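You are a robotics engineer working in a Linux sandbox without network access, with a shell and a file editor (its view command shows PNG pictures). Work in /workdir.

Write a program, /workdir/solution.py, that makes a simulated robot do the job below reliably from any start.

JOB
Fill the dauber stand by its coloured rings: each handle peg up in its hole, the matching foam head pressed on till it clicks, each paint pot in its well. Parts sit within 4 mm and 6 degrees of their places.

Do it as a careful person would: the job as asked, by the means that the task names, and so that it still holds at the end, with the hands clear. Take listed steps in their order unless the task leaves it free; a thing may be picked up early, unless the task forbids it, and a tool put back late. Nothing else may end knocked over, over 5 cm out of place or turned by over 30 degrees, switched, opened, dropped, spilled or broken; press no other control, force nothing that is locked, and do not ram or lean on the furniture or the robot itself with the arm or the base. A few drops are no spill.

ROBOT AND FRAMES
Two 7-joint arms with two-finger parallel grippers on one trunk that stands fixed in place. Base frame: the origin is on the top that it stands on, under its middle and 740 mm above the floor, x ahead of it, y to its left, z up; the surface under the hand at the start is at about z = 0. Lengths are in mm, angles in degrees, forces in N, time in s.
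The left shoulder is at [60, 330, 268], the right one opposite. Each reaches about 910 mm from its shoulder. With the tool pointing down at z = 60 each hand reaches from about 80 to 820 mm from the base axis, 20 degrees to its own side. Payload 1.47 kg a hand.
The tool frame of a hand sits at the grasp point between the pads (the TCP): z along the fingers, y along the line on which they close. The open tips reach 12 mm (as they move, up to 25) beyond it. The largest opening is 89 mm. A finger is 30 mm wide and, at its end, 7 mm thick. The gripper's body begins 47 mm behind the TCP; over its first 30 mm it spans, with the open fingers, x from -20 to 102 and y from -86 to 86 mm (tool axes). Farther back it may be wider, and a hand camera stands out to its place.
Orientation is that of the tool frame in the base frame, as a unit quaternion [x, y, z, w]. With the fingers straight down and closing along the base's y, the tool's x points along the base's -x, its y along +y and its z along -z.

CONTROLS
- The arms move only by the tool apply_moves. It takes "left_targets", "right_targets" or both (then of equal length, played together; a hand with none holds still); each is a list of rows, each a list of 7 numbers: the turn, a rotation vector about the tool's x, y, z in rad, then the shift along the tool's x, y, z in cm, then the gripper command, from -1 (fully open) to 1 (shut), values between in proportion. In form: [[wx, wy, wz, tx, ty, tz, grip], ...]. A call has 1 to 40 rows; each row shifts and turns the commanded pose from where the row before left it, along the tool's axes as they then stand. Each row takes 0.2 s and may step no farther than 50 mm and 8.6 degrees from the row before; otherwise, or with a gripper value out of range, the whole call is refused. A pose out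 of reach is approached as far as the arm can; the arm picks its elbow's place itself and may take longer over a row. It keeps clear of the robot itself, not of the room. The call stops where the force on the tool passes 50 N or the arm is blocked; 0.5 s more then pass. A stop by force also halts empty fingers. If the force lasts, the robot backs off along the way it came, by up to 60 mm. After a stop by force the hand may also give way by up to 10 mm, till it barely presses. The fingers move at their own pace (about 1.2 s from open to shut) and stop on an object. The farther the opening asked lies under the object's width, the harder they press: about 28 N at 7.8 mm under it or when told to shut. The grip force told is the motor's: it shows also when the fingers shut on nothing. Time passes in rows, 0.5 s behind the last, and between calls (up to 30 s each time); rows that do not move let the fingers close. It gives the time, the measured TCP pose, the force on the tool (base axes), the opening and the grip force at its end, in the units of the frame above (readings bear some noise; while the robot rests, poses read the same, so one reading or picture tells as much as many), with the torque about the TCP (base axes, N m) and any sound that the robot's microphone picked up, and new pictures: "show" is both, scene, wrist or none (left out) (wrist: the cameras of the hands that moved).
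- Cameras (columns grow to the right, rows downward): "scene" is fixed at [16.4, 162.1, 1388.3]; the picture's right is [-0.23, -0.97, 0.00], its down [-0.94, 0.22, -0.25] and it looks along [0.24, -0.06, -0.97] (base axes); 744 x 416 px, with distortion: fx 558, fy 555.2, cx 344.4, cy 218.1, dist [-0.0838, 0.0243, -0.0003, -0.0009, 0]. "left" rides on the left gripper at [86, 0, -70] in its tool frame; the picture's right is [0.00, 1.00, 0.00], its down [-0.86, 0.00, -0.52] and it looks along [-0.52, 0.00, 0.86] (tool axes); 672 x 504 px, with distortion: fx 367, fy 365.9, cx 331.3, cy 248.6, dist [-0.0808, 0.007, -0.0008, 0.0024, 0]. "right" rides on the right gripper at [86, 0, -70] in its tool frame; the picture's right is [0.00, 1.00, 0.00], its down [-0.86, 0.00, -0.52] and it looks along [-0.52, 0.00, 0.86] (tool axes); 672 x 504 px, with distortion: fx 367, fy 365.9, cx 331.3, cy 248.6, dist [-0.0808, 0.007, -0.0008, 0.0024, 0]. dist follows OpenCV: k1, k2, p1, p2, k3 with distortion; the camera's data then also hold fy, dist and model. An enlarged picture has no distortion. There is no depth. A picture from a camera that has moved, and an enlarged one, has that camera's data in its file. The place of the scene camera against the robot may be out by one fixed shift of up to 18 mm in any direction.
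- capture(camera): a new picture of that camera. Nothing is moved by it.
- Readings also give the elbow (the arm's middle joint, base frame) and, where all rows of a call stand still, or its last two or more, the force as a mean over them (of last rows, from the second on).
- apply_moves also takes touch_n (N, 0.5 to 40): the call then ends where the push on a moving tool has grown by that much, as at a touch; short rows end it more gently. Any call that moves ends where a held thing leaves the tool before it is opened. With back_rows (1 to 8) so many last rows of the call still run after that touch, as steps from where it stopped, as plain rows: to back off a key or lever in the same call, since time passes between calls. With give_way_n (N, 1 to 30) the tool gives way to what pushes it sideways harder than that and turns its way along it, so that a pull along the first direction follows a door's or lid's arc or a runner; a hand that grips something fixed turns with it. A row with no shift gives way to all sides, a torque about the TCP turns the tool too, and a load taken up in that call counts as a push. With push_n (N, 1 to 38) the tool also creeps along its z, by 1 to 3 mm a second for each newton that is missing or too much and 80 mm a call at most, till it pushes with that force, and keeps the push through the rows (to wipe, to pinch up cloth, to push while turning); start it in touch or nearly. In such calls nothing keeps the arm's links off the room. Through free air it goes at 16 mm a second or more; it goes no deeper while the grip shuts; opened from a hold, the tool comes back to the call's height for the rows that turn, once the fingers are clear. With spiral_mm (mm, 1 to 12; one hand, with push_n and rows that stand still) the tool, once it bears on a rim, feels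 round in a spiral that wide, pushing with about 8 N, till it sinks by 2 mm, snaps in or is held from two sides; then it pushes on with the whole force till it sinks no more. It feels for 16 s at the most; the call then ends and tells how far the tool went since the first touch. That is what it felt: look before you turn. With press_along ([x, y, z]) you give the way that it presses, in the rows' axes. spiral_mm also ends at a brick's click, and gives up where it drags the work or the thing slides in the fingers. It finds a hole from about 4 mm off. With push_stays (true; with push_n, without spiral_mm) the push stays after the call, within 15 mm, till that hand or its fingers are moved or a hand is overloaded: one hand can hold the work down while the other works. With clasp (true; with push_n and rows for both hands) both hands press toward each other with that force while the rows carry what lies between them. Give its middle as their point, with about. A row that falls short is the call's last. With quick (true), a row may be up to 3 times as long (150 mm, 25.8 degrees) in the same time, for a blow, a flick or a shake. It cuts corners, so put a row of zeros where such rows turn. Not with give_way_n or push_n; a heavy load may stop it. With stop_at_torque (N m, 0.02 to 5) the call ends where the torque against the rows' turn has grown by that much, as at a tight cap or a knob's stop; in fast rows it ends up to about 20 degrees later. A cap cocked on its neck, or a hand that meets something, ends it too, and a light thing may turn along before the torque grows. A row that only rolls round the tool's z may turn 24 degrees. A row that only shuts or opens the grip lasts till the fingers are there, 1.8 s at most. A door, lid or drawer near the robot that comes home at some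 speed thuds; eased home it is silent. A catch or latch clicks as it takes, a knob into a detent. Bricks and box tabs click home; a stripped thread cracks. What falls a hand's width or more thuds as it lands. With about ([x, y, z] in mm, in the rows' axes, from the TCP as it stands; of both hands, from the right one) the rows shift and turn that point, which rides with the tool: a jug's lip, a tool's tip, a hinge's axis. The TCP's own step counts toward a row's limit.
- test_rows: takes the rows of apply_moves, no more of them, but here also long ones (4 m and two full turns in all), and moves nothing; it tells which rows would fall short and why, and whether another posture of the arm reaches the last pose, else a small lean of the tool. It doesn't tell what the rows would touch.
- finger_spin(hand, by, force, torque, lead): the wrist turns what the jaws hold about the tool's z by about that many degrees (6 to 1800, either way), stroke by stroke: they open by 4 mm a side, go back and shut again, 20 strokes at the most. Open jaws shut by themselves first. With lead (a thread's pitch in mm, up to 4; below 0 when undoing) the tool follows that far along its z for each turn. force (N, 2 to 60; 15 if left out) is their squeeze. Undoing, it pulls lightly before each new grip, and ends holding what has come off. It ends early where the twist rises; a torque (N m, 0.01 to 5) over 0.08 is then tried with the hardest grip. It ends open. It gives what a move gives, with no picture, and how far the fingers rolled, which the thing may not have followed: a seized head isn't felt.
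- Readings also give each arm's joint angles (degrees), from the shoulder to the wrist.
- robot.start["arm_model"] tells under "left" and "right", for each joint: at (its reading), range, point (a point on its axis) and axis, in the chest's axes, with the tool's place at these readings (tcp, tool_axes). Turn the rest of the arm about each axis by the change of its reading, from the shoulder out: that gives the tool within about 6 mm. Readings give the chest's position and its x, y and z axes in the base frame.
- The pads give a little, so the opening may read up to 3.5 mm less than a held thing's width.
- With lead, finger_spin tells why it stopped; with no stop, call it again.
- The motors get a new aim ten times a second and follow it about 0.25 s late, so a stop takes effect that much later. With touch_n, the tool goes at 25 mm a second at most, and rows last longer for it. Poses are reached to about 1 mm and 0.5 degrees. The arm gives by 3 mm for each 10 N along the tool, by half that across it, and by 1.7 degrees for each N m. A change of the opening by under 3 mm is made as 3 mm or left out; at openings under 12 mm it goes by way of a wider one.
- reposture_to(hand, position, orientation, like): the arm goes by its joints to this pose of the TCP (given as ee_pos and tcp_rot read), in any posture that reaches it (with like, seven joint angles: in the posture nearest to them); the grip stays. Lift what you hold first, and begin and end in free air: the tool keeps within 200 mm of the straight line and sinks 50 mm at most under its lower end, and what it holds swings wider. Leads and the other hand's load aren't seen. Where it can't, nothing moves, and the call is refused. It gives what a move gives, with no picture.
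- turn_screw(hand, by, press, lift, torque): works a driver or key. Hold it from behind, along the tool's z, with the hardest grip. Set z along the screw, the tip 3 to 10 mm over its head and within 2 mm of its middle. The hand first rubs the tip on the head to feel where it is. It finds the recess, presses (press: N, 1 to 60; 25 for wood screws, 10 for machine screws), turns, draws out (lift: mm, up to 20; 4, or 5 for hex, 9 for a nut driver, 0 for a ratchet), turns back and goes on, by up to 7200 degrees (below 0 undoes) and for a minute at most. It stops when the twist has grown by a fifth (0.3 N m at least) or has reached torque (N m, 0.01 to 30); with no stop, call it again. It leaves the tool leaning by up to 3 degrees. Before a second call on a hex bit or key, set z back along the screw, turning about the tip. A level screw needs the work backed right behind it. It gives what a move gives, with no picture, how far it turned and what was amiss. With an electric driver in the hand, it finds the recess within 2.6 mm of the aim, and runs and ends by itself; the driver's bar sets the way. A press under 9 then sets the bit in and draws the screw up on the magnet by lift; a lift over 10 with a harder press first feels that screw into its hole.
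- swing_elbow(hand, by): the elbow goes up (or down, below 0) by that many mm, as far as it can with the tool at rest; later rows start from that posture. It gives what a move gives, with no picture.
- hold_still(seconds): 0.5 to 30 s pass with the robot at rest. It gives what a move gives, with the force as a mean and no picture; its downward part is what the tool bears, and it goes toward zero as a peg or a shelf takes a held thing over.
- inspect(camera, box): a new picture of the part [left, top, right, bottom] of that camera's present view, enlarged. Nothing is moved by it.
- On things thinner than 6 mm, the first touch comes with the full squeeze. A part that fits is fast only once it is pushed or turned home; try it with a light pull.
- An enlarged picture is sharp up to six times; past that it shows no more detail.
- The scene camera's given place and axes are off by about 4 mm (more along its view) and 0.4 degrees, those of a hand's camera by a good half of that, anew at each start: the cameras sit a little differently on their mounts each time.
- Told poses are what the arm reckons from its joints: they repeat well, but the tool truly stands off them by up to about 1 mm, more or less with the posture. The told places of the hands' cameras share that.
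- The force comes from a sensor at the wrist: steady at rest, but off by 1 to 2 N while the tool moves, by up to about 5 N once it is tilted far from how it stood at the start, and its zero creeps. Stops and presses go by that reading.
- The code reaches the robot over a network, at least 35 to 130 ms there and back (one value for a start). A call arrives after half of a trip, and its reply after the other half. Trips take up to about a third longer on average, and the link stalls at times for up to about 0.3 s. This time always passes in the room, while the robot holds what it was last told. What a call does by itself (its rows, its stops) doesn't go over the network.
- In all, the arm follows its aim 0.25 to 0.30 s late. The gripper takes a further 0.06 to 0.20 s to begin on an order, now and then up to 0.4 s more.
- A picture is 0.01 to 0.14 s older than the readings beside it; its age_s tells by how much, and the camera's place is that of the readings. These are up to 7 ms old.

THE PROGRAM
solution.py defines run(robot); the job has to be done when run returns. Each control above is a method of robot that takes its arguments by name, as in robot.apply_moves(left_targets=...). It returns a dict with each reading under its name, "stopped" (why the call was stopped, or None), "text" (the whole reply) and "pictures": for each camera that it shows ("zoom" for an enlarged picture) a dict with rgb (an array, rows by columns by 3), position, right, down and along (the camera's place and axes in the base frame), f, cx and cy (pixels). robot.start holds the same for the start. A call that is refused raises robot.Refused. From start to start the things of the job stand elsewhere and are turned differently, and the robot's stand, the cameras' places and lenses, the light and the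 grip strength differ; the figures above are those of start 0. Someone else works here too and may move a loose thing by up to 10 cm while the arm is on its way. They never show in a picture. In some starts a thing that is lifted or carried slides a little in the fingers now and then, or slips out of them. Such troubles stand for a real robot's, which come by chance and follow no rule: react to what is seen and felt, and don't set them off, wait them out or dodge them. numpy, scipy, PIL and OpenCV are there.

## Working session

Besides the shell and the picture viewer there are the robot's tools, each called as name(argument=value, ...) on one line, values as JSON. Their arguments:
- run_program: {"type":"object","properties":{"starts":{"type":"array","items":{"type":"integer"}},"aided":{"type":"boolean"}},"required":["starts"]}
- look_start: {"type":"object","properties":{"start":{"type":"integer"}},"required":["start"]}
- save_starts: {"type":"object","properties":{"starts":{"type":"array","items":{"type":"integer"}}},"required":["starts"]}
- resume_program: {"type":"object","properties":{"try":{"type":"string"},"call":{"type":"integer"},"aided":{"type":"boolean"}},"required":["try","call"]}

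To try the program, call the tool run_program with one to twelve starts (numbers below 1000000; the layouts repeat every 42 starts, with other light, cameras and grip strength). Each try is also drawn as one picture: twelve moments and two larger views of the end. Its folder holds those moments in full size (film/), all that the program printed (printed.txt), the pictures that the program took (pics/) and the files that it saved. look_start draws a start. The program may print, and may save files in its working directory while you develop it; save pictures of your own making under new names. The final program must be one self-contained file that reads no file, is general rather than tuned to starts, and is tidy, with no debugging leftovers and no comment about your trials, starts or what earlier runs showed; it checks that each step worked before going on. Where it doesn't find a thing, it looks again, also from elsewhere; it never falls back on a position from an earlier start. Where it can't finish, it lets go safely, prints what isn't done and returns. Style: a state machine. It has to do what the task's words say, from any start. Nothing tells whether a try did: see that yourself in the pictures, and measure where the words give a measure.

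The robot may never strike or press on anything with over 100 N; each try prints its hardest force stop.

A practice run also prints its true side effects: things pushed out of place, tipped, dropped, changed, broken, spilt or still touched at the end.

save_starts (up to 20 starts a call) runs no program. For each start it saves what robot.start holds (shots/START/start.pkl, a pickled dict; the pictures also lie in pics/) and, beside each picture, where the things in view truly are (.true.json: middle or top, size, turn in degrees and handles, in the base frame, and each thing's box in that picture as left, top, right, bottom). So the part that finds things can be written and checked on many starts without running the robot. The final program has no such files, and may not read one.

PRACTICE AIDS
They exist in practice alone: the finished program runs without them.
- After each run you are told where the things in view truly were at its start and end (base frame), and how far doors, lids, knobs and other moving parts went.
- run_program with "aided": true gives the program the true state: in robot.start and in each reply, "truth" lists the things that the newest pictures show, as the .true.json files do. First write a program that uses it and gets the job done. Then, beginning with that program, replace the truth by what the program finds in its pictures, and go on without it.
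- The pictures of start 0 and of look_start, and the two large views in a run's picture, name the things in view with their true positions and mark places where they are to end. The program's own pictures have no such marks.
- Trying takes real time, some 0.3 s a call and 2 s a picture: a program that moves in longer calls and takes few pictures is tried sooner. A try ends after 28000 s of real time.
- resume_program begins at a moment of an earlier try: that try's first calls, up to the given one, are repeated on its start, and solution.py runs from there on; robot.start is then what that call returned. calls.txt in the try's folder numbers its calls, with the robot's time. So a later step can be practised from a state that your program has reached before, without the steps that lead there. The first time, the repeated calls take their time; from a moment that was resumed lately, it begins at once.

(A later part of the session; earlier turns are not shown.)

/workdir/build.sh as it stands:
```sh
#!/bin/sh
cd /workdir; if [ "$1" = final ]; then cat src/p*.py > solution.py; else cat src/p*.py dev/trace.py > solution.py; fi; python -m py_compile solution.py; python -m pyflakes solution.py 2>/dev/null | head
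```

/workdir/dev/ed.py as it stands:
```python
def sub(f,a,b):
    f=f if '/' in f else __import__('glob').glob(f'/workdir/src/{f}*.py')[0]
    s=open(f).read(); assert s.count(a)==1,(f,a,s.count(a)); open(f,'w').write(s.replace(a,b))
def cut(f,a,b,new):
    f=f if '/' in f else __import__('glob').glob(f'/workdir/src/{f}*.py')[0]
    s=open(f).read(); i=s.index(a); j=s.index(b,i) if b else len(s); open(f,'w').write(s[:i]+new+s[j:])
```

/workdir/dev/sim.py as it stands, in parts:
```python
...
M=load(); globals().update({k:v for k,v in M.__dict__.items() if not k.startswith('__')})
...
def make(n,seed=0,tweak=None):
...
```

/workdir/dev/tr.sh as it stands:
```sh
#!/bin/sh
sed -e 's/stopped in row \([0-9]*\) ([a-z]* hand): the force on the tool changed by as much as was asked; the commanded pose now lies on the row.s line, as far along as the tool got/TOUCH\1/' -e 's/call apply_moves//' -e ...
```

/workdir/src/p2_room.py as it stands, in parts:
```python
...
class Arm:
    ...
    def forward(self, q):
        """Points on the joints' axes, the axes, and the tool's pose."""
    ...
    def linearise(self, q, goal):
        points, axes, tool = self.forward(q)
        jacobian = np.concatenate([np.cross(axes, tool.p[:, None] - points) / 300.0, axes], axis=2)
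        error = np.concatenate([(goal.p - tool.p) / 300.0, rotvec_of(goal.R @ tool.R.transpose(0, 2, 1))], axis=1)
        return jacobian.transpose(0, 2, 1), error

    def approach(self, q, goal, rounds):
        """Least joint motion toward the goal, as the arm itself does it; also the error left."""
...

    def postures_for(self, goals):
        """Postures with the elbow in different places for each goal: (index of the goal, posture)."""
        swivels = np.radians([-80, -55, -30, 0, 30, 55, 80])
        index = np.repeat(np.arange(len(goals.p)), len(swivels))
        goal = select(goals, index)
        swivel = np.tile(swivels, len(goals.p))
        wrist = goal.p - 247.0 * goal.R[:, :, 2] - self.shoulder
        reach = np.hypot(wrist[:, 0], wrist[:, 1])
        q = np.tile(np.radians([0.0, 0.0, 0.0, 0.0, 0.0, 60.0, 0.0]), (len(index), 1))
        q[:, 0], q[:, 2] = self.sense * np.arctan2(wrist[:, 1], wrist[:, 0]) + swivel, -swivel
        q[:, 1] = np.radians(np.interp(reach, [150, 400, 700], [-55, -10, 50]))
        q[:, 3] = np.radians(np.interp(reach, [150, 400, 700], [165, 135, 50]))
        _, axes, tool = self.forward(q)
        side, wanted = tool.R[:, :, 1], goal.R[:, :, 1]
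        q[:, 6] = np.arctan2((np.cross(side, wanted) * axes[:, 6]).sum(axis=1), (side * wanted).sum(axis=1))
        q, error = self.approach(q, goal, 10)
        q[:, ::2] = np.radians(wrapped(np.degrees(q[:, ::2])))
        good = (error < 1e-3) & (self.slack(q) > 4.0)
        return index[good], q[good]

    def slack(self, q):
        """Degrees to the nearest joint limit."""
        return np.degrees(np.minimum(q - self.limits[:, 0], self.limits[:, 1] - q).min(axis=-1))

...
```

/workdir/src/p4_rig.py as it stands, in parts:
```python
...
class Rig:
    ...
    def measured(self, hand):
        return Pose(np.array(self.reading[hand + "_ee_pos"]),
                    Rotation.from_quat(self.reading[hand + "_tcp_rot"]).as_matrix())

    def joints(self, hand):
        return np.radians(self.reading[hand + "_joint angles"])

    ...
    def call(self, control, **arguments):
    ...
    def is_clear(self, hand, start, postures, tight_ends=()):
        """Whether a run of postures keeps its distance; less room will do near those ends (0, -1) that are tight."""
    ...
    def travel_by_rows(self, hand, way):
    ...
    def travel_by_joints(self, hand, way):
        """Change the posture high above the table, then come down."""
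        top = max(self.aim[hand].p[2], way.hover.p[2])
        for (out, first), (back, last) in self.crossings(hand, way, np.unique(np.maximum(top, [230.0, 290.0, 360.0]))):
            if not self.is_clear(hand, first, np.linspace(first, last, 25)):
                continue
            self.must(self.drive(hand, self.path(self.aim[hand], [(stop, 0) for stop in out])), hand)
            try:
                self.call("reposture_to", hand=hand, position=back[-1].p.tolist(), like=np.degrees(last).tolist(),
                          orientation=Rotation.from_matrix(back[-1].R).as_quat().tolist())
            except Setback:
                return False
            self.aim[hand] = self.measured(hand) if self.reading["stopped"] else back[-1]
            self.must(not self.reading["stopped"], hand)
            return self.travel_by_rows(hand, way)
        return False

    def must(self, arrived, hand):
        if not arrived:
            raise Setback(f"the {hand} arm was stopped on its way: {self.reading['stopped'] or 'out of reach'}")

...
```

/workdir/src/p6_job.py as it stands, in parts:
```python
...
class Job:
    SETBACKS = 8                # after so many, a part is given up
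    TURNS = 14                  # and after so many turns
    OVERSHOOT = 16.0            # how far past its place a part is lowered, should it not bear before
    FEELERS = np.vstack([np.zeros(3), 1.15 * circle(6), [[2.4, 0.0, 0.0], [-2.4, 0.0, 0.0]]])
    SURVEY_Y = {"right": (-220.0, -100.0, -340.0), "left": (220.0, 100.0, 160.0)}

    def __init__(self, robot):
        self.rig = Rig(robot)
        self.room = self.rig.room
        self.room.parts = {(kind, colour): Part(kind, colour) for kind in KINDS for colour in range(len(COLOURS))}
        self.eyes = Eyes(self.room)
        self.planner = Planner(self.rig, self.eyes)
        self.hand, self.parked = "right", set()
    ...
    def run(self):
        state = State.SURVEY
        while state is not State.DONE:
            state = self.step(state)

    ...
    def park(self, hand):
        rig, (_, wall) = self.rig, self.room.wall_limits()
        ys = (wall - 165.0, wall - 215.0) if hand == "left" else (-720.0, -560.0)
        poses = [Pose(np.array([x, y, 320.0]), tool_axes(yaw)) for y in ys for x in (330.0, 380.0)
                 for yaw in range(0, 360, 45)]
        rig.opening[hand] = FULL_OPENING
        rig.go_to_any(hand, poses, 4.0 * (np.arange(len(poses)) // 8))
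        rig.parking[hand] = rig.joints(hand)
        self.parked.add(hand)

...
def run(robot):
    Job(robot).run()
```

```bash
cd /workdir; cat > /tmp/e1.py <<'EOF'
from ed import *
sub('p4','''            try:
                self.call("reposture_to", hand=hand, position=back[-1].p.tolist(), like=np.degrees(last).tolist(),
                          orientation=Rotation.from_matrix(back[-1].R).as_quat().tolist())
            except Setback:
                return False
            self.aim[hand] = self.measured(hand) if self.reading["stopped"] else back[-1]
            self.must(not self.reading["stopped"], hand)
            return self.travel_by_rows(hand, way)
        return False
''','''            return self.reposture(hand, back[-1], last) and self.travel_by_rows(hand, way)
        return False

    def reposture(self, hand, pose, posture):
        """Go to a pose by the joints; False if the robot won't."""
        try:
            self.call("reposture_to", hand=hand, position=pose.p.tolist(), like=np.degrees(posture).tolist(),
                      orientation=Rotation.from_matrix(pose.R).as_quat().tolist())
        except Setback:
            return False
        self.aim[hand] = self.measured(hand) if self.reading["stopped"] else pose
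        self.must(not self.reading["stopped"], hand)
        return True

    def turn_shoulder(self, hand, heading):
        """Turn the shoulder toward a heading as far as there is room; the tool ends where it is."""
        arm, pose, postures = self.arms[hand], self.aim[hand], self.joints(hand)[None]
        wanted = arm.sense * math.radians(heading)
        for _ in range(20):
            step = np.clip(wanted - postures[-1, 0], -0.2, 0.2) * np.array([1.0, 0.0, -1.0, 0.0, 0.0, 0.0, 0.0])
            posture, error = arm.approach(postures[-1:] + step, pose, 4)
            if error[0] > 0.01 or arm.slack(posture)[0] < 10.0:
                break
            postures = np.vstack([postures, posture])
        for posture in postures[::-1]:
            if abs(posture[0] - postures[0, 0]) < 0.2:
                return
            if self.is_clear(hand, postures[0], np.linspace(postures[0], posture, 15)):
                self.reposture(hand, pose, posture)
                return
''')
sub('p6','''        rig.parking[hand] = rig.joints(hand)
''','''        rig.turn_shoulder(hand, self.PARKED_HEADING[hand])
        rig.parking[hand] = rig.joints(hand)
''')
sub('p6','''    SURVEY_Y =''','''    PARKED_HEADING = {"left": -15.0, "right": 40.0}     # a shoulder then shows the other hand its narrow side
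    SURVEY_Y =''')
EOF
PYTHONPATH=dev python /tmp/e1.py; ./build.sh; cd dev; cat > g8.py <<'EOF'
from sim import *
np.set_printoptions(precision=0,suppress=True,linewidth=200)
def one2(n):
    f,job=make(n); out=[]; rig=job.rig; t0=rig.turn_shoulder
    def ts(h,x):
        a=np.degrees(rig.joints(h)); t0(h,x); out.append(f"{n} {h} {a} -> {np.degrees(rig.joints(h))} elbow {rig.arms[h].forward(rig.joints(h)[None])[0][0,3]} tcp {rig.aim[h].p}")
    rig.turn_shoulder=ts; M.print=lambda *a:out.append(' '.join(a))
    job.run(); return '\n'.join(out)
from multiprocessing import Pool
with Pool(2) as P:
    for r in P.imap(one2,list(map(int,sys.argv[1:]))): print(r)
EOF
OMP_NUM_THREADS=1 python g8.py 1 15 9 3 16 0
```

```text
1 right [-23.  -1. -32. 103.  -1.  78. -10.] -> [ 25.  -5. -77. 103.  -5.  78.  -6.] elbow [  68. -382.  561.] tcp [ 330. -720.  320.]
1 left [-44. -22.   1. 124.   0.  79.  47.] -> [ 15. -34. -43. 123. -22.  84.  70.] elbow [-57. 399. 533.] tcp [330. 575. 320.]
1 right [-33.  -1. -22. 103.  -0.  78. -10.] -> [ 25.  -5. -77. 103.  -5.  78.  -6.] elbow [  68. -382.  561.] tcp [ 330. -720.  320.]
1 left [ 25. -40. -49. 122. -29.  87.  75.] -> [ 25. -40. -49. 122. -29.  87.  75.] elbow [-69. 433. 516.] tcp [330. 575. 320.]
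1 right [-19.  -1. -36. 103.  -1.  78. -55.] -> [ 25.  -5. -77. 103.  -5.  78. -51.] elbow [  68. -382.  561.] tcp [ 330. -720.  320.]
1 left [ 35. -48. -52. 121. -36.  92.  37.] -> [ 15. -34. -43. 123. -22.  84.  25.] elbow [-57. 399. 533.] tcp [330. 575. 320.]
The stand is filled.
1 right [ 14.  -3. -68. 103.  -3.  78. -53.] -> [ 14.  -3. -68. 103.  -3.  78. -53.] elbow [  77. -376.  562.] tcp [ 330. -720.  320.]
15 right [-26.  -1. -29. 103.  -1.  78.  35.] -> [ 25.  -5. -77. 103.  -5.  78.  39.] elbow [  68. -383.  561.] tcp [ 330. -720.  320.]
15 left [-28. -23. -12. 124.  -5.  79.  52.] -> [ 15. -34. -43. 123. -23.  84.  70.] elbow [-57. 399. 533.] tcp [330. 575. 320.]
15 right [-53.  -1.  -3. 103.  -0.  78.  80.] -> [ 25.  -5. -77. 103.  -5.  78.  84.] elbow [  68. -383.  561.] tcp [ 330. -720.  320.]
15 left [  3. -29. -36. 123. -17.  81. 154.] -> [ 15. -34. -43. 123. -23.  84. 160.] elbow [-57. 399. 533.] tcp [330. 575. 320.]
15 right [ 12.  -3. -66. 103.  -2.  78. -98.] -> [ 25.  -5. -77. 103.  -5.  78. -96.] elbow [  68. -383.  561.] tcp [ 330. -720.  320.]
The stand is filled.
15 left [ 49. -62. -53. 119. -47. 104.  49.] -> [ 15. -34. -43. 123. -23.  84.  25.] elbow [-57. 399. 533.] tcp [330. 575. 320.]
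9 right [-28.  -1. -27. 103.  -1.  78. -10.] -> [ 25.  -5. -77. 103.  -5.  78.  -6.] elbow [  68. -383.  561.] tcp [ 330. -720.  320.]
9 left [-38. -34.   8. 132.   4.  82.  12.] -> [ 15. -41. -30. 131. -19.  86.  38.] elbow [-86. 397. 518.] tcp [330. 475. 320.]
9 right [-56.  -1.   1. 103.   0.  78.  80.] -> [ 25.  -5. -77. 103.  -5.  78.  84.] elbow [  68. -383.  561.] tcp [ 330. -720.  320.]
9 left [ -5. -36. -17. 132. -10.  83.  27.] -> [ 15. -41. -30. 131. -19.  86.  38.] elbow [-86. 397. 518.] tcp [330. 475. 320.]
9 right [ 37. -18. -82. 102. -18.  81. 139.] -> [ 37. -18. -82. 102. -18.  81. 139.] elbow [  26. -421.  549.] tcp [ 330. -720.  320.]
9 left [ -1. -37. -20. 132. -12.  83.  75.] -> [ 15. -41. -30. 131. -19.  86.  83.] elbow [-86. 397. 518.] tcp [330. 475. 320.]
9 right [  53.  -53.  -70.   99.  -50.  100. -108.] -> [  53.  -53.  -70.   99.  -50.  100. -108.] elbow [ -36. -538.  458.] tcp [ 330. -720.  320.]
The stand is filled.
9 left [ 16. -41. -31. 131. -20.  86. -52.] -> [ 16. -41. -31. 131. -20.  86. -52.] elbow [-87. 399. 518.] tcp [330. 475. 320.]
3 right [-24.  -1. -31. 103.  -1.  78. -10.] -> [ 25.  -5. -77. 103.  -5.  78.  -6.] elbow [  68. -383.  561.] tcp [ 330. -720.  320.]
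3 left [-40. -34.   9. 132.   5.  82.  11.] -> [ 15. -41. -30. 131. -19.  86.  38.] elbow [-86. 397. 519.] tcp [330. 475. 320.]
3 right [-56.  -1.   1. 103.   0.  78.  80.] -> [ 25.  -5. -77. 103.  -5.  78.  84.] elbow [  68. -383.  561.] tcp [ 330. -720.  320.]
3 left [  2. -37. -22. 132. -13.  83.  31.] -> [ 15. -41. -30. 131. -19.  86.  38.] elbow [-86. 397. 519.] tcp [330. 475. 320.]
3 right [ 62. -70. -60.  97. -64. 115. -55.] -> [ 62. -70. -60.  97. -64. 115. -55.] elbow [ -25. -586.  393.] tcp [ 330. -720.  320.]
The stand is filled.
3 left [ 36. -52. -41. 130. -31.  93. -39.] -> [ 15. -41. -30. 131. -19.  86. -52.] elbow [-86. 397. 519.] tcp [330. 475. 320.]
16 right [ -6.  -2. -48. 103.  -1.  78.  36.] -> [ 25.  -5. -77. 103.  -5.  78.  39.] elbow [  68. -383.  561.] tcp [ 330. -720.  320.]
16 left [-31. -46.  21. 136.  15.  87.  28.] -> [ 15. -42.  -9. 137.  -6.  85.  53.] elbow [-91. 379. 520.] tcp [330. 325. 320.]
16 right [-13.  -1. -41. 103.  -1.  78. -10.] -> [ 25.  -5. -77. 103.  -5.  78.  -6.] elbow [  68. -383.  561.] tcp [ 330. -720.  320.]
16 left [ 20. -43. -13. 137.  -9.  85. -79.] -> [ 20. -43. -13. 137.  -9.  85. -79.] elbow [-88. 395. 518.] tcp [330. 325. 320.]
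16 right [ 50. -47. -73. 100. -44.  95. -22.] -> [ 50. -47. -73. 100. -44.  95. -22.] elbow [ -33. -517.  480.] tcp [ 330. -720.  320.]
16 left [  8. -41.  -4. 137.  -3.  85. -86.] -> [  8. -41.  -4. 137.  -3.  85. -86.] elbow [-93. 354. 522.] tcp [330. 325. 320.]
16 right [ 61. -68. -62.  97. -62. 113. -11.] -> [ 61. -68. -62.  97. -62. 113. -11.] elbow [ -28. -581.  401.] tcp [ 330. -720.  320.]
The stand is filled.
16 left [ -24.  -44.   17.  137.   12.   86. -102.] -> [ 15. -42.  -9. 137.  -6.  85. -82.] elbow [-90. 379. 520.] tcp [330. 325. 320.]
0 right [-27.  -1. -28. 103.  -1.  78. -10.] -> [ 25.  -5. -77. 103.  -5.  78.  -6.] elbow [  68. -383.  561.] tcp [ 330. -720.  320.]
0 left [-14. -35. -11. 132.  -6.  82.  23.] -> [ 15. -41. -30. 131. -19.  86.  38.] elbow [-86. 397. 519.] tcp [330. 475. 320.]
0 right [-34.  -1. -21. 103.  -0.  78. -10.] -> [ 25.  -5. -77. 103.  -5.  78.  -6.] elbow [  68. -383.  561.] tcp [ 330. -720.  320.]
0 left [  2. -37. -22. 132. -13.  84.  31.] -> [ 15. -41. -30. 131. -19.  86.  38.] elbow [-86. 397. 519.] tcp [330. 475. 320.]
0 right [ 61. -69. -61.  97. -64. 114. -55.] -> [ 61. -69. -61.  97. -64. 114. -55.] elbow [ -26. -585.  396.] tcp [ 330. -720.  320.]
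The stand is filled.
0 left [ 16. -41. -31. 131. -20.  86. -52.] -> [ 16. -41. -31. 131. -20.  86. -52.] elbow [-87. 399. 518.] tcp [330. 475. 320.]
```

```bash
cd /workdir; cat > /tmp/e1.py <<'EOF'
from ed import *
cut('p4','    def turn_shoulder','    def must','''    def turn_shoulder(self, hand, heading):
        """Turn the shoulder toward a heading as far as there is room; the tool ends where it is."""
        start = self.joints(hand)
        for posture in self.arms[hand].swivel(start, heading)[:1:-1]:
            if self.is_clear(hand, start, np.linspace(start, posture, 15)):
                self.reposture(hand, self.aim[hand], posture)
                return

''')
sub('p2','''    def postures_for(self, goals):''','''    def swivel(self, q, heading):
        """Postures, step by step, that keep the tool in place while the first joint comes nearer to a heading."""
        postures, wanted = [q], self.sense * math.radians(heading)
        tool = self.forward(q[None])[2]
        for _ in range(25):
            free = np.linalg.svd(self.linearise(q[None], tool)[0][0])[2][-1]
            q = self.approach(q + 0.15 * np.sign(free[0] * (wanted - q[0])) * free[None], tool, 3)[0][0]
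            if abs(wanted - q[0]) > abs(wanted - postures[-1][0]) - 0.01 or self.slack(q) < 10.0:
                break
            postures.append(q)
        return postures

    def postures_for(self, goals):''')
EOF
PYTHONPATH=dev python /tmp/e1.py; ./build.sh; cd dev; OMP_NUM_THREADS=1 python g8.py 1 9 3 16
```

```text
1 right [-23.  -1. -32. 103.  -1.  78. -10.] -> [ 40. -23. -81. 102. -23.  82.   8.] elbow [  10. -438.  541.] tcp [ 330. -720.  320.]
1 left [-44. -22.   1. 124.   0.  79.  47.] -> [ 18. -35. -45. 123. -24.  84.  71.] elbow [-60. 407. 530.] tcp [330. 575. 320.]
1 right [-34.  -1. -21. 103.  -0.  78. -10.] -> [ 40. -24. -81. 102. -24.  83.   8.] elbow [   8. -441.  539.] tcp [ 330. -720.  320.]
1 left [ 24. -39. -48. 122. -28.  87.  75.] -> [ 13. -33. -42. 123. -21.  83.  69.] elbow [-55. 393. 536.] tcp [330. 575. 320.]
1 right [-12.  -1. -43. 103.  -1.  78. -10.] -> [ 40. -23. -81. 102. -23.  82.   7.] elbow [  12. -437.  542.] tcp [ 330. -720.  320.]
1 left [  -6.  -26.  -29.  123.  -13.   80. -120.] -> [  12.  -32.  -42.  123.  -21.   83. -112.] elbow [-53. 390. 537.] tcp [330. 575. 320.]
The stand is filled.
1 right [ 12.  -3. -66. 103.  -2.  78.  -8.] -> [ 39. -22. -81. 102. -22.  82.   7.] elbow [  13. -435.  543.] tcp [ 330. -720.  320.]
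9 right [-28.  -1. -27. 103.  -1.  78. -10.] -> [ 40. -25. -81. 102. -25.  83.   9.] elbow [   6. -444.  538.] tcp [ 330. -720.  320.]
9 left [-38. -34.   8. 132.   4.  82.  12.] -> [ 16. -42. -31. 131. -20.  86.  39.] elbow [-87. 402. 516.] tcp [330. 475. 320.]
9 right [-47.  -1.  -8. 103.  -0.  78.  80.] -> [ 40. -24. -81. 102. -24.  83.  98.] elbow [   8. -441.  539.] tcp [ 330. -720.  320.]
9 left [ -1. -37. -20. 132. -12.  83.  29.] -> [ 17. -42. -31. 131. -20.  86.  39.] elbow [-87. 403. 516.] tcp [330. 475. 320.]
9 right [ 50. -47. -73. 100. -45.  95. 158.] -> [ 41. -27. -80. 102. -26.  84. 145.] elbow [   1. -450.  534.] tcp [ 330. -720.  320.]
9 left [  1. -37. -21. 132. -13.  83.  76.] -> [ 13. -41. -29. 132. -19.  86.  82.] elbow [-85. 391. 520.] tcp [330. 475. 320.]
9 right [  61.  -69.  -61.   97.  -63.  114. -101.] -> [  40.  -24.  -81.  102.  -24.   83. -126.] elbow [   7. -443.  538.] tcp [ 330. -720.  320.]
The stand is filled.
9 left [ 16. -41. -31. 131. -20.  86. -52.] -> [ 16. -41. -31. 131. -20.  86. -52.] elbow [-87. 399. 518.] tcp [330. 475. 320.]
3 right [-24.  -1. -31. 103.  -1.  78. -10.] -> [ 40. -23. -81. 102. -23.  82.   8.] elbow [  11. -438.  541.] tcp [ 330. -720.  320.]
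3 left [-40. -34.   9. 132.   5.  82.  11.] -> [ 15. -41. -30. 131. -19.  86.  38.] elbow [-86. 397. 518.] tcp [330. 475. 320.]
3 right [-49.  -1.  -7. 103.  -0.  78.  80.] -> [ 39. -23. -81. 102. -22.  82.  97.] elbow [  12. -437.  542.] tcp [ 330. -720.  320.]
3 left [  2. -37. -22. 132. -13.  83.  31.] -> [ 14. -41. -29. 131. -19.  86.  37.] elbow [-86. 393. 520.] tcp [330. 475. 320.]
3 right [ 54. -56. -69.  99. -52. 102. 119.] -> [ 41. -26. -80. 102. -26.  84. 100.] elbow [   3. -448.  535.] tcp [ 330. -720.  320.]
3 left [  2. -37. -21. 132. -13.  83. -59.] -> [ 14. -41. -29. 131. -19.  85. -53.] elbow [-86. 391. 520.] tcp [330. 475. 320.]
The stand is filled.
3 right [ 65. -75. -56.  96. -69. 120. -53.] -> [ 39. -22. -81. 102. -22.  82. -83.] elbow [  13. -435.  543.] tcp [ 330. -720.  320.]
16 right [ -6.  -2. -48. 103.  -1.  78.  36.] -> [ 39. -22. -81. 102. -22.  82.  52.] elbow [  13. -436.  542.] tcp [ 330. -720.  320.]
16 left [-31. -46.  21. 136.  15.  87.  28.] -> [ 18. -42. -11. 137.  -8.  85.  55.] elbow [-89. 388. 519.] tcp [330. 325. 320.]
16 right [ -6.  -2. -49. 103.  -1.  78.  -9.] -> [ 40. -23. -81. 102. -23.  82.   7.] elbow [  11. -437.  541.] tcp [ 330. -720.  320.]
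16 left [ 20. -43. -13. 137.  -9.  85. -79.] -> [ 20. -43. -13. 137.  -9.  85. -79.] elbow [-88. 395. 518.] tcp [330. 325. 320.]
16 right [ 53. -54. -70.  99. -51. 101. -17.] -> [ 40. -24. -81. 102. -24.  83. -36.] elbow [   7. -442.  538.] tcp [ 330. -720.  320.]
16 left [  8. -41.  -4. 137.  -3.  85. -86.] -> [  8. -41.  -4. 137.  -3.  85. -86.] elbow [-93. 354. 522.] tcp [330. 325. 320.]
16 right [ 50. -47. -73. 100. -45.  96. -21.] -> [ 39. -22. -81. 102. -22.  82. -38.] elbow [  13. -435.  542.] tcp [ 330. -720.  320.]
The stand is filled.
16 left [ -24.  -44.   17.  137.   12.   86. -102.] -> [ 13. -42.  -8. 137.  -5.  85. -83.] elbow [-91. 372. 521.] tcp [330. 325. 320.]
```

```bash
cd /workdir/dev; (OMP_NUM_THREADS=1 nohup python sim.py all > /tmp/sim_all.txt 2>&1 &); sed -n 1,125p ../runs/029_start2040/trace.txt | ./tr.sh | cut -c1-170
```

```text
SURVEY t 0.0
 pic 1 right [399.7, -220.4, 350.7] w 88.8 yaw 180 lean -14 track 0.9 0.28
 pic 2 left [400.1, 220.0, 350.1] w 88.8 yaw 180 lean -14 track 0.1 0.28
SWEEP t 16.6
 pic 3 left [346.7, 182.5, 227.8] w 88.8 yaw -180 lean -11 track 0.4 0.43
 pic 4 left [328.4, 156.6, 226.6] w 88.8 yaw 110 lean -11 track 1.0 0.18
 pic 5 left [297.2, 164.0, 227.9] w 88.8 yaw 40 lean -11 track 0.7 0.23
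 calibrate True [317.89, 180.67] 0.04 mount [87.262, -0.296, -75.363] [0.2097, 0.1453, 0.059] cast [0.05139999836683273, -0.13950000703334808] board [379.9, 183.8]
 pic 6 left [417.2, 484.3, 219.3] w 88.8 yaw -180 lean -9 track 1.2 0.37
 pic 7 left [366.7, 449.0, 221.0] w 88.8 yaw 70 lean -9 track 1.1 0.27
 pic 8 left [116.9, 140.8, 220.7] w 88.8 yaw -180 lean -9 track 0.4 0.37
 pic 9 right [344.7, 180.5, 226.2] w 88.8 yaw -180 lean -11 track 1.8 0.09
 pic 10 right [327.6, 207.3, 227.3] w 88.8 yaw -110 lean -11 track 0.2 0.21
 pic 11 right [296.5, 199.2, 227.2] w 88.8 yaw -40 lean -11 track 0.5 0.23
 calibrate True [318.39, 179.7] -0.19 mount [82.577, 1.828, -66.757] [-0.124, 0.2727, 0.0804] cast [0.05169999971985817, -0.11469999700784683] board [380.0, 180.1]
 pic 12 right [421.4, -117.3, 229.6] w 88.8 yaw 180 lean -9 track 1.0 0.50
 pic 13 right [362.5, -81.9, 229.0] w 88.8 yaw -70 lean -9 track 0.3 0.39
 call reposture_to {'hand': 'right'} t 81.7 stopped: None [] z [ 121.7 -137.3 230. ] w 88.8 F [-0.2, -0.4, 0.0]
 pic 14 right [122.2, -137.1, 229.0] w 88.8 yaw -180 lean -9 track 0.5 0.13
 seen white handle 0.81 v3 [336.6 398.6 56.9] tilt 0.1
 seen pink handle 0.75 v3 [254.8 398.6 56.9] tilt 0.1
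 seen purple handle 0.00 v0 nopose
 seen red handle 0.88 v2 [255.2 550.6 57. ] tilt 0.1
 seen green handle 0.83 v3 [254.8 474.6 56.9] tilt 0.1
 seen white head 0.63 v2 [ 85.6 -171.3 21.3] tilt 0.1
 seen pink head 0.73 v3 [ 337.3 -114.1 30.2] tilt 0.1
 seen purple head 0.83 v3 [ 226.2 -149.9 30.2] tilt 0.1
 seen red head 0.81 v3 [91.5 -3.1 21.2] tilt 0.0
 seen green head 0.81 v3 [337.5 -38.2 30.2] tilt 0.0
 seen white pot 0.84 v3 [ 382.8 -211.2 31.5] tilt 0.2
 seen pink pot 0.65 v3 [426.8 298.8 31.5] tilt 0.2
 seen purple pot 0.76 v3 [400.2 -40.3 31.1] tilt 0.2
 seen red pot 0.72 v3 [347.8 524.8 31.5] tilt 0.1
 seen green pot 0.83 v3 [ 455. -124.4 31.5] tilt 0.1
SEARCH purple handle t 83.4
 call reposture_to {'hand': 'right'} t 105.4 stopped: None [] z [ 331.6 -718.5 319.9] w 88.8 F [-0.4, -0.3, 0.1]
 pic 15 left [489.7, 76.9, 183.5] w 88.8 yaw -160 lean -9 track 1.6 0.28
 at_home purple handle 0.00 share 0.00 [347.4 179.6 65. ] tilt 0.0
 pic 16 right [494.0, -187.3, 192.0] w 88.8 yaw -160 lean -9 track 0.4 0.14
 at_home purple handle 0.00 share 0.00 [347.4 179.6 65. ] tilt 0.0
 pic 17 right [293.7, -188.9, 191.8] w 88.8 yaw -160 lean -9 track 1.3 0.21
 at_home purple handle 0.00 share 0.00 [347.4 179.6 65. ] tilt 0.0
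 pic 18 right [233.0, 62.5, 192.1] w 88.8 yaw -160 lean -9 track 1.0 0.39
 at_home purple handle 0.00 share 0.00 [347.4 179.6 65. ] tilt 0.0
 pic 19 right [84.7, -118.1, 192.0] w 88.8 yaw -160 lean -9 track 0.6 0.28
 at_home purple handle 0.00 share 0.00 [347.4 179.6 65. ] tilt 0.0
 call reposture_to {'hand': 'right'} t 142.2 stopped: None [] z [ 52.9 -482.1 289.9] w 88.8 F [0.0, -0.6, -0.3]
 pic 20 right [52.6, -482.3, 194.3] w 88.8 yaw -140 lean -21 track 0.4 0.15
 at_home purple handle 0.00 share 0.00 [347.4 179.6 65. ] tilt 0.0
 pic 21 left [491.9, 299.1, 182.5] w 88.8 yaw -160 lean -9 track 1.8 0.29
 at_home purple handle 0.07 share 0.62 [346.3 179.3 65. ] tilt 2.0
 pic 22 left [491.5, 567.3, 183.7] w 88.8 yaw -160 lean -9 track 1.4 0.36
 at_home purple handle 0.00 share 0.00 [347.4 179.6 65. ] tilt 0.0
 pic 23 left [290.6, 568.7, 183.2] w 88.8 yaw -160 lean -9 track 0.5 0.32
 at_home purple handle 0.00 share 0.00 [347.4 179.6 65. ] tilt 0.0
 pic 24 left [262.5, 329.1, 174.4] w 88.8 yaw -160 lean 4 track 0.7 0.35
 at_home purple handle 0.03 share 0.22 [348.5 179.6 65. ] tilt 1.9
 pic 25 left [80.9, 138.9, 183.0] w 88.8 yaw -160 lean -9 track 1.1 0.18
 at_home purple handle 0.00 share 0.00 [347.4 179.6 65. ] tilt 0.0
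 pic 26 left [112.2, 499.6, 173.9] w 88.8 yaw -160 lean 4 track 0.6 0.17
 at_home purple handle 0.00 share 0.00 [347.4 179.6 65. ] tilt 0.0
 >> search: the purple handle is nowhere to be seen
 !! SETBACK
RECOVER purple handle t 176.0
SEARCH purple handle t 176.0
 pic 27 left [467.1, 310.5, 184.0] w 88.8 yaw -85 lean -9 track 2.0 0.36
 at_home purple handle 0.00 share 0.00 [347.4 179.6 65. ] tilt 0.0
 pic 28 left [467.3, 582.8, 183.2] w 88.8 yaw -85 lean -9 track 0.6 0.16
 at_home purple handle 0.00 share 0.00 [347.4 179.6 65. ] tilt 0.0
 pic 29 left [268.0, 582.4, 183.4] w 88.8 yaw -85 lean -9 track 0.4 0.16
 at_home purple handle 0.00 share 0.00 [347.4 179.6 65. ] tilt 0.0
 pic 30 left [213.6, 300.8, 184.6] w 88.8 yaw -65 lean -21 track 0.3 0.16
 at_home purple handle 0.03 share 0.17 [347.2 179.4 65. ] tilt 0.4
 call reposture_to {'hand': 'left'} t 199.4 stopped: None [] z [ 59.8 119.7 230.1] w 88.8 F [0.1, 0.1, -0.3]
 pic 31 left [60.8, 119.3, 184.7] w 88.8 yaw -85 lean -21 track 0.5 0.23
 at_home purple handle 0.00 share 0.00 [347.4 179.6 65. ] tilt 0.0
 pic 32 left [54.1, 536.0, 173.7] w 88.8 yaw -85 lean 4 track 1.0 0.08
 at_home purple handle 0.00 share 0.00 [347.4 179.6 65. ] tilt 0.0
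 pic 33 left [467.7, 93.8, 185.4] w 88.8 yaw -85 lean -9 track 2.6 0.16
 at_home purple handle 0.20 share 0.67 [347.6 178.7 65. ] tilt 1.6
 pic 34 right [463.9, -173.4, 192.5] w 88.8 yaw -85 lean -9 track 0.8 0.16
 at_home purple handle 0.00 share 0.00 [347.4 179.6 65. ] tilt 0.0
 pic 35 right [265.3, -173.7, 192.1] w 88.8 yaw -85 lean -9 track 0.9 0.11
 at_home purple handle 0.00 share 0.00 [347.4 179.6 65. ] tilt 0.0
 pic 36 right [203.3, 76.9, 192.4] w 88.8 yaw -85 lean -9 track 1.3 0.33
 at_home purple handle 0.03 share 0.52 [346.5 179.9 65. ] tilt 1.7
 pic 37 right [51.5, -68.0, 180.7] w 88.8 yaw -85 lean 4 track 1.1 0.38
 at_home purple handle 0.00 share 0.00 [347.4 179.6 65. ] tilt 0.0
 call reposture_to {'hand': 'right'} t 244.2 stopped: None [] z [ 63.5 -487.2 229.3] w 88.8 F [-0.3, 0.2, 0.7]
 pic 38 right [63.0, -487.6, 193.8] w 88.8 yaw -45 lean -21 track 0.3 0.32
 at_home purple handle 0.00 share 0.00 [347.4 179.6 65. ] tilt 0.0
 >> search: the purple handle is nowhere to be seen
 !! SETBACK
RECOVER purple handle t 246.0
APPROACH pink handle t 246.0
 plan left pitch 12.0 HOME at 83.0
 pic 39 left [255.6, 398.5, 171.5] w 35.6 yaw -150 lean 12 track 1.4 0.24
 examine True 0.74 handle in socket v3 [254.6 398.2 56.9] tilt 0.2
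 pic 40 left [349.3, 243.7, 157.3] w 19.6 yaw -150 lean 12 track 1.0 0.20
 in_hand 0.47 foot [18.1 -0.2 90.8] was [18.5 -0. 91. ] axis [-12. 0.2] was [-12.3 0. ] [348. 243. 112.8] tilt 0.4
 track_stand True [317.83, 180.46] 0.11
 sink_to [-0.5 -0. -0.4] t 269.4
 {'touch_n': 5.0} t 272.9 stopped: TOUCH15 [] z [347.8 245.2 109.8] w 19.6 F [0.7, -0.2, 0.4]
 pic 41 left [347.5, 245.3, 163.7] w 36.4 yaw -150 lean 12 track 0.3 0.00
 at_home pink handle 0.55 share 0.67 [346.5 244.6 65. ] tilt 0.4
APPROACH white handle t 276.2
 plan left pitch 0.0 HOME at 83.0
 pic 42 left [336.7, 398.3, 172.6] w 36.4 yaw -120 lean -0 track 0.7 0.23
 examine True 0.82 handle in socket v3 [336.6 398.4 56.9] tilt 0.1
 seen purple handle 0.57 v1 [336.7 474.3 57. ] tilt 0.1
```

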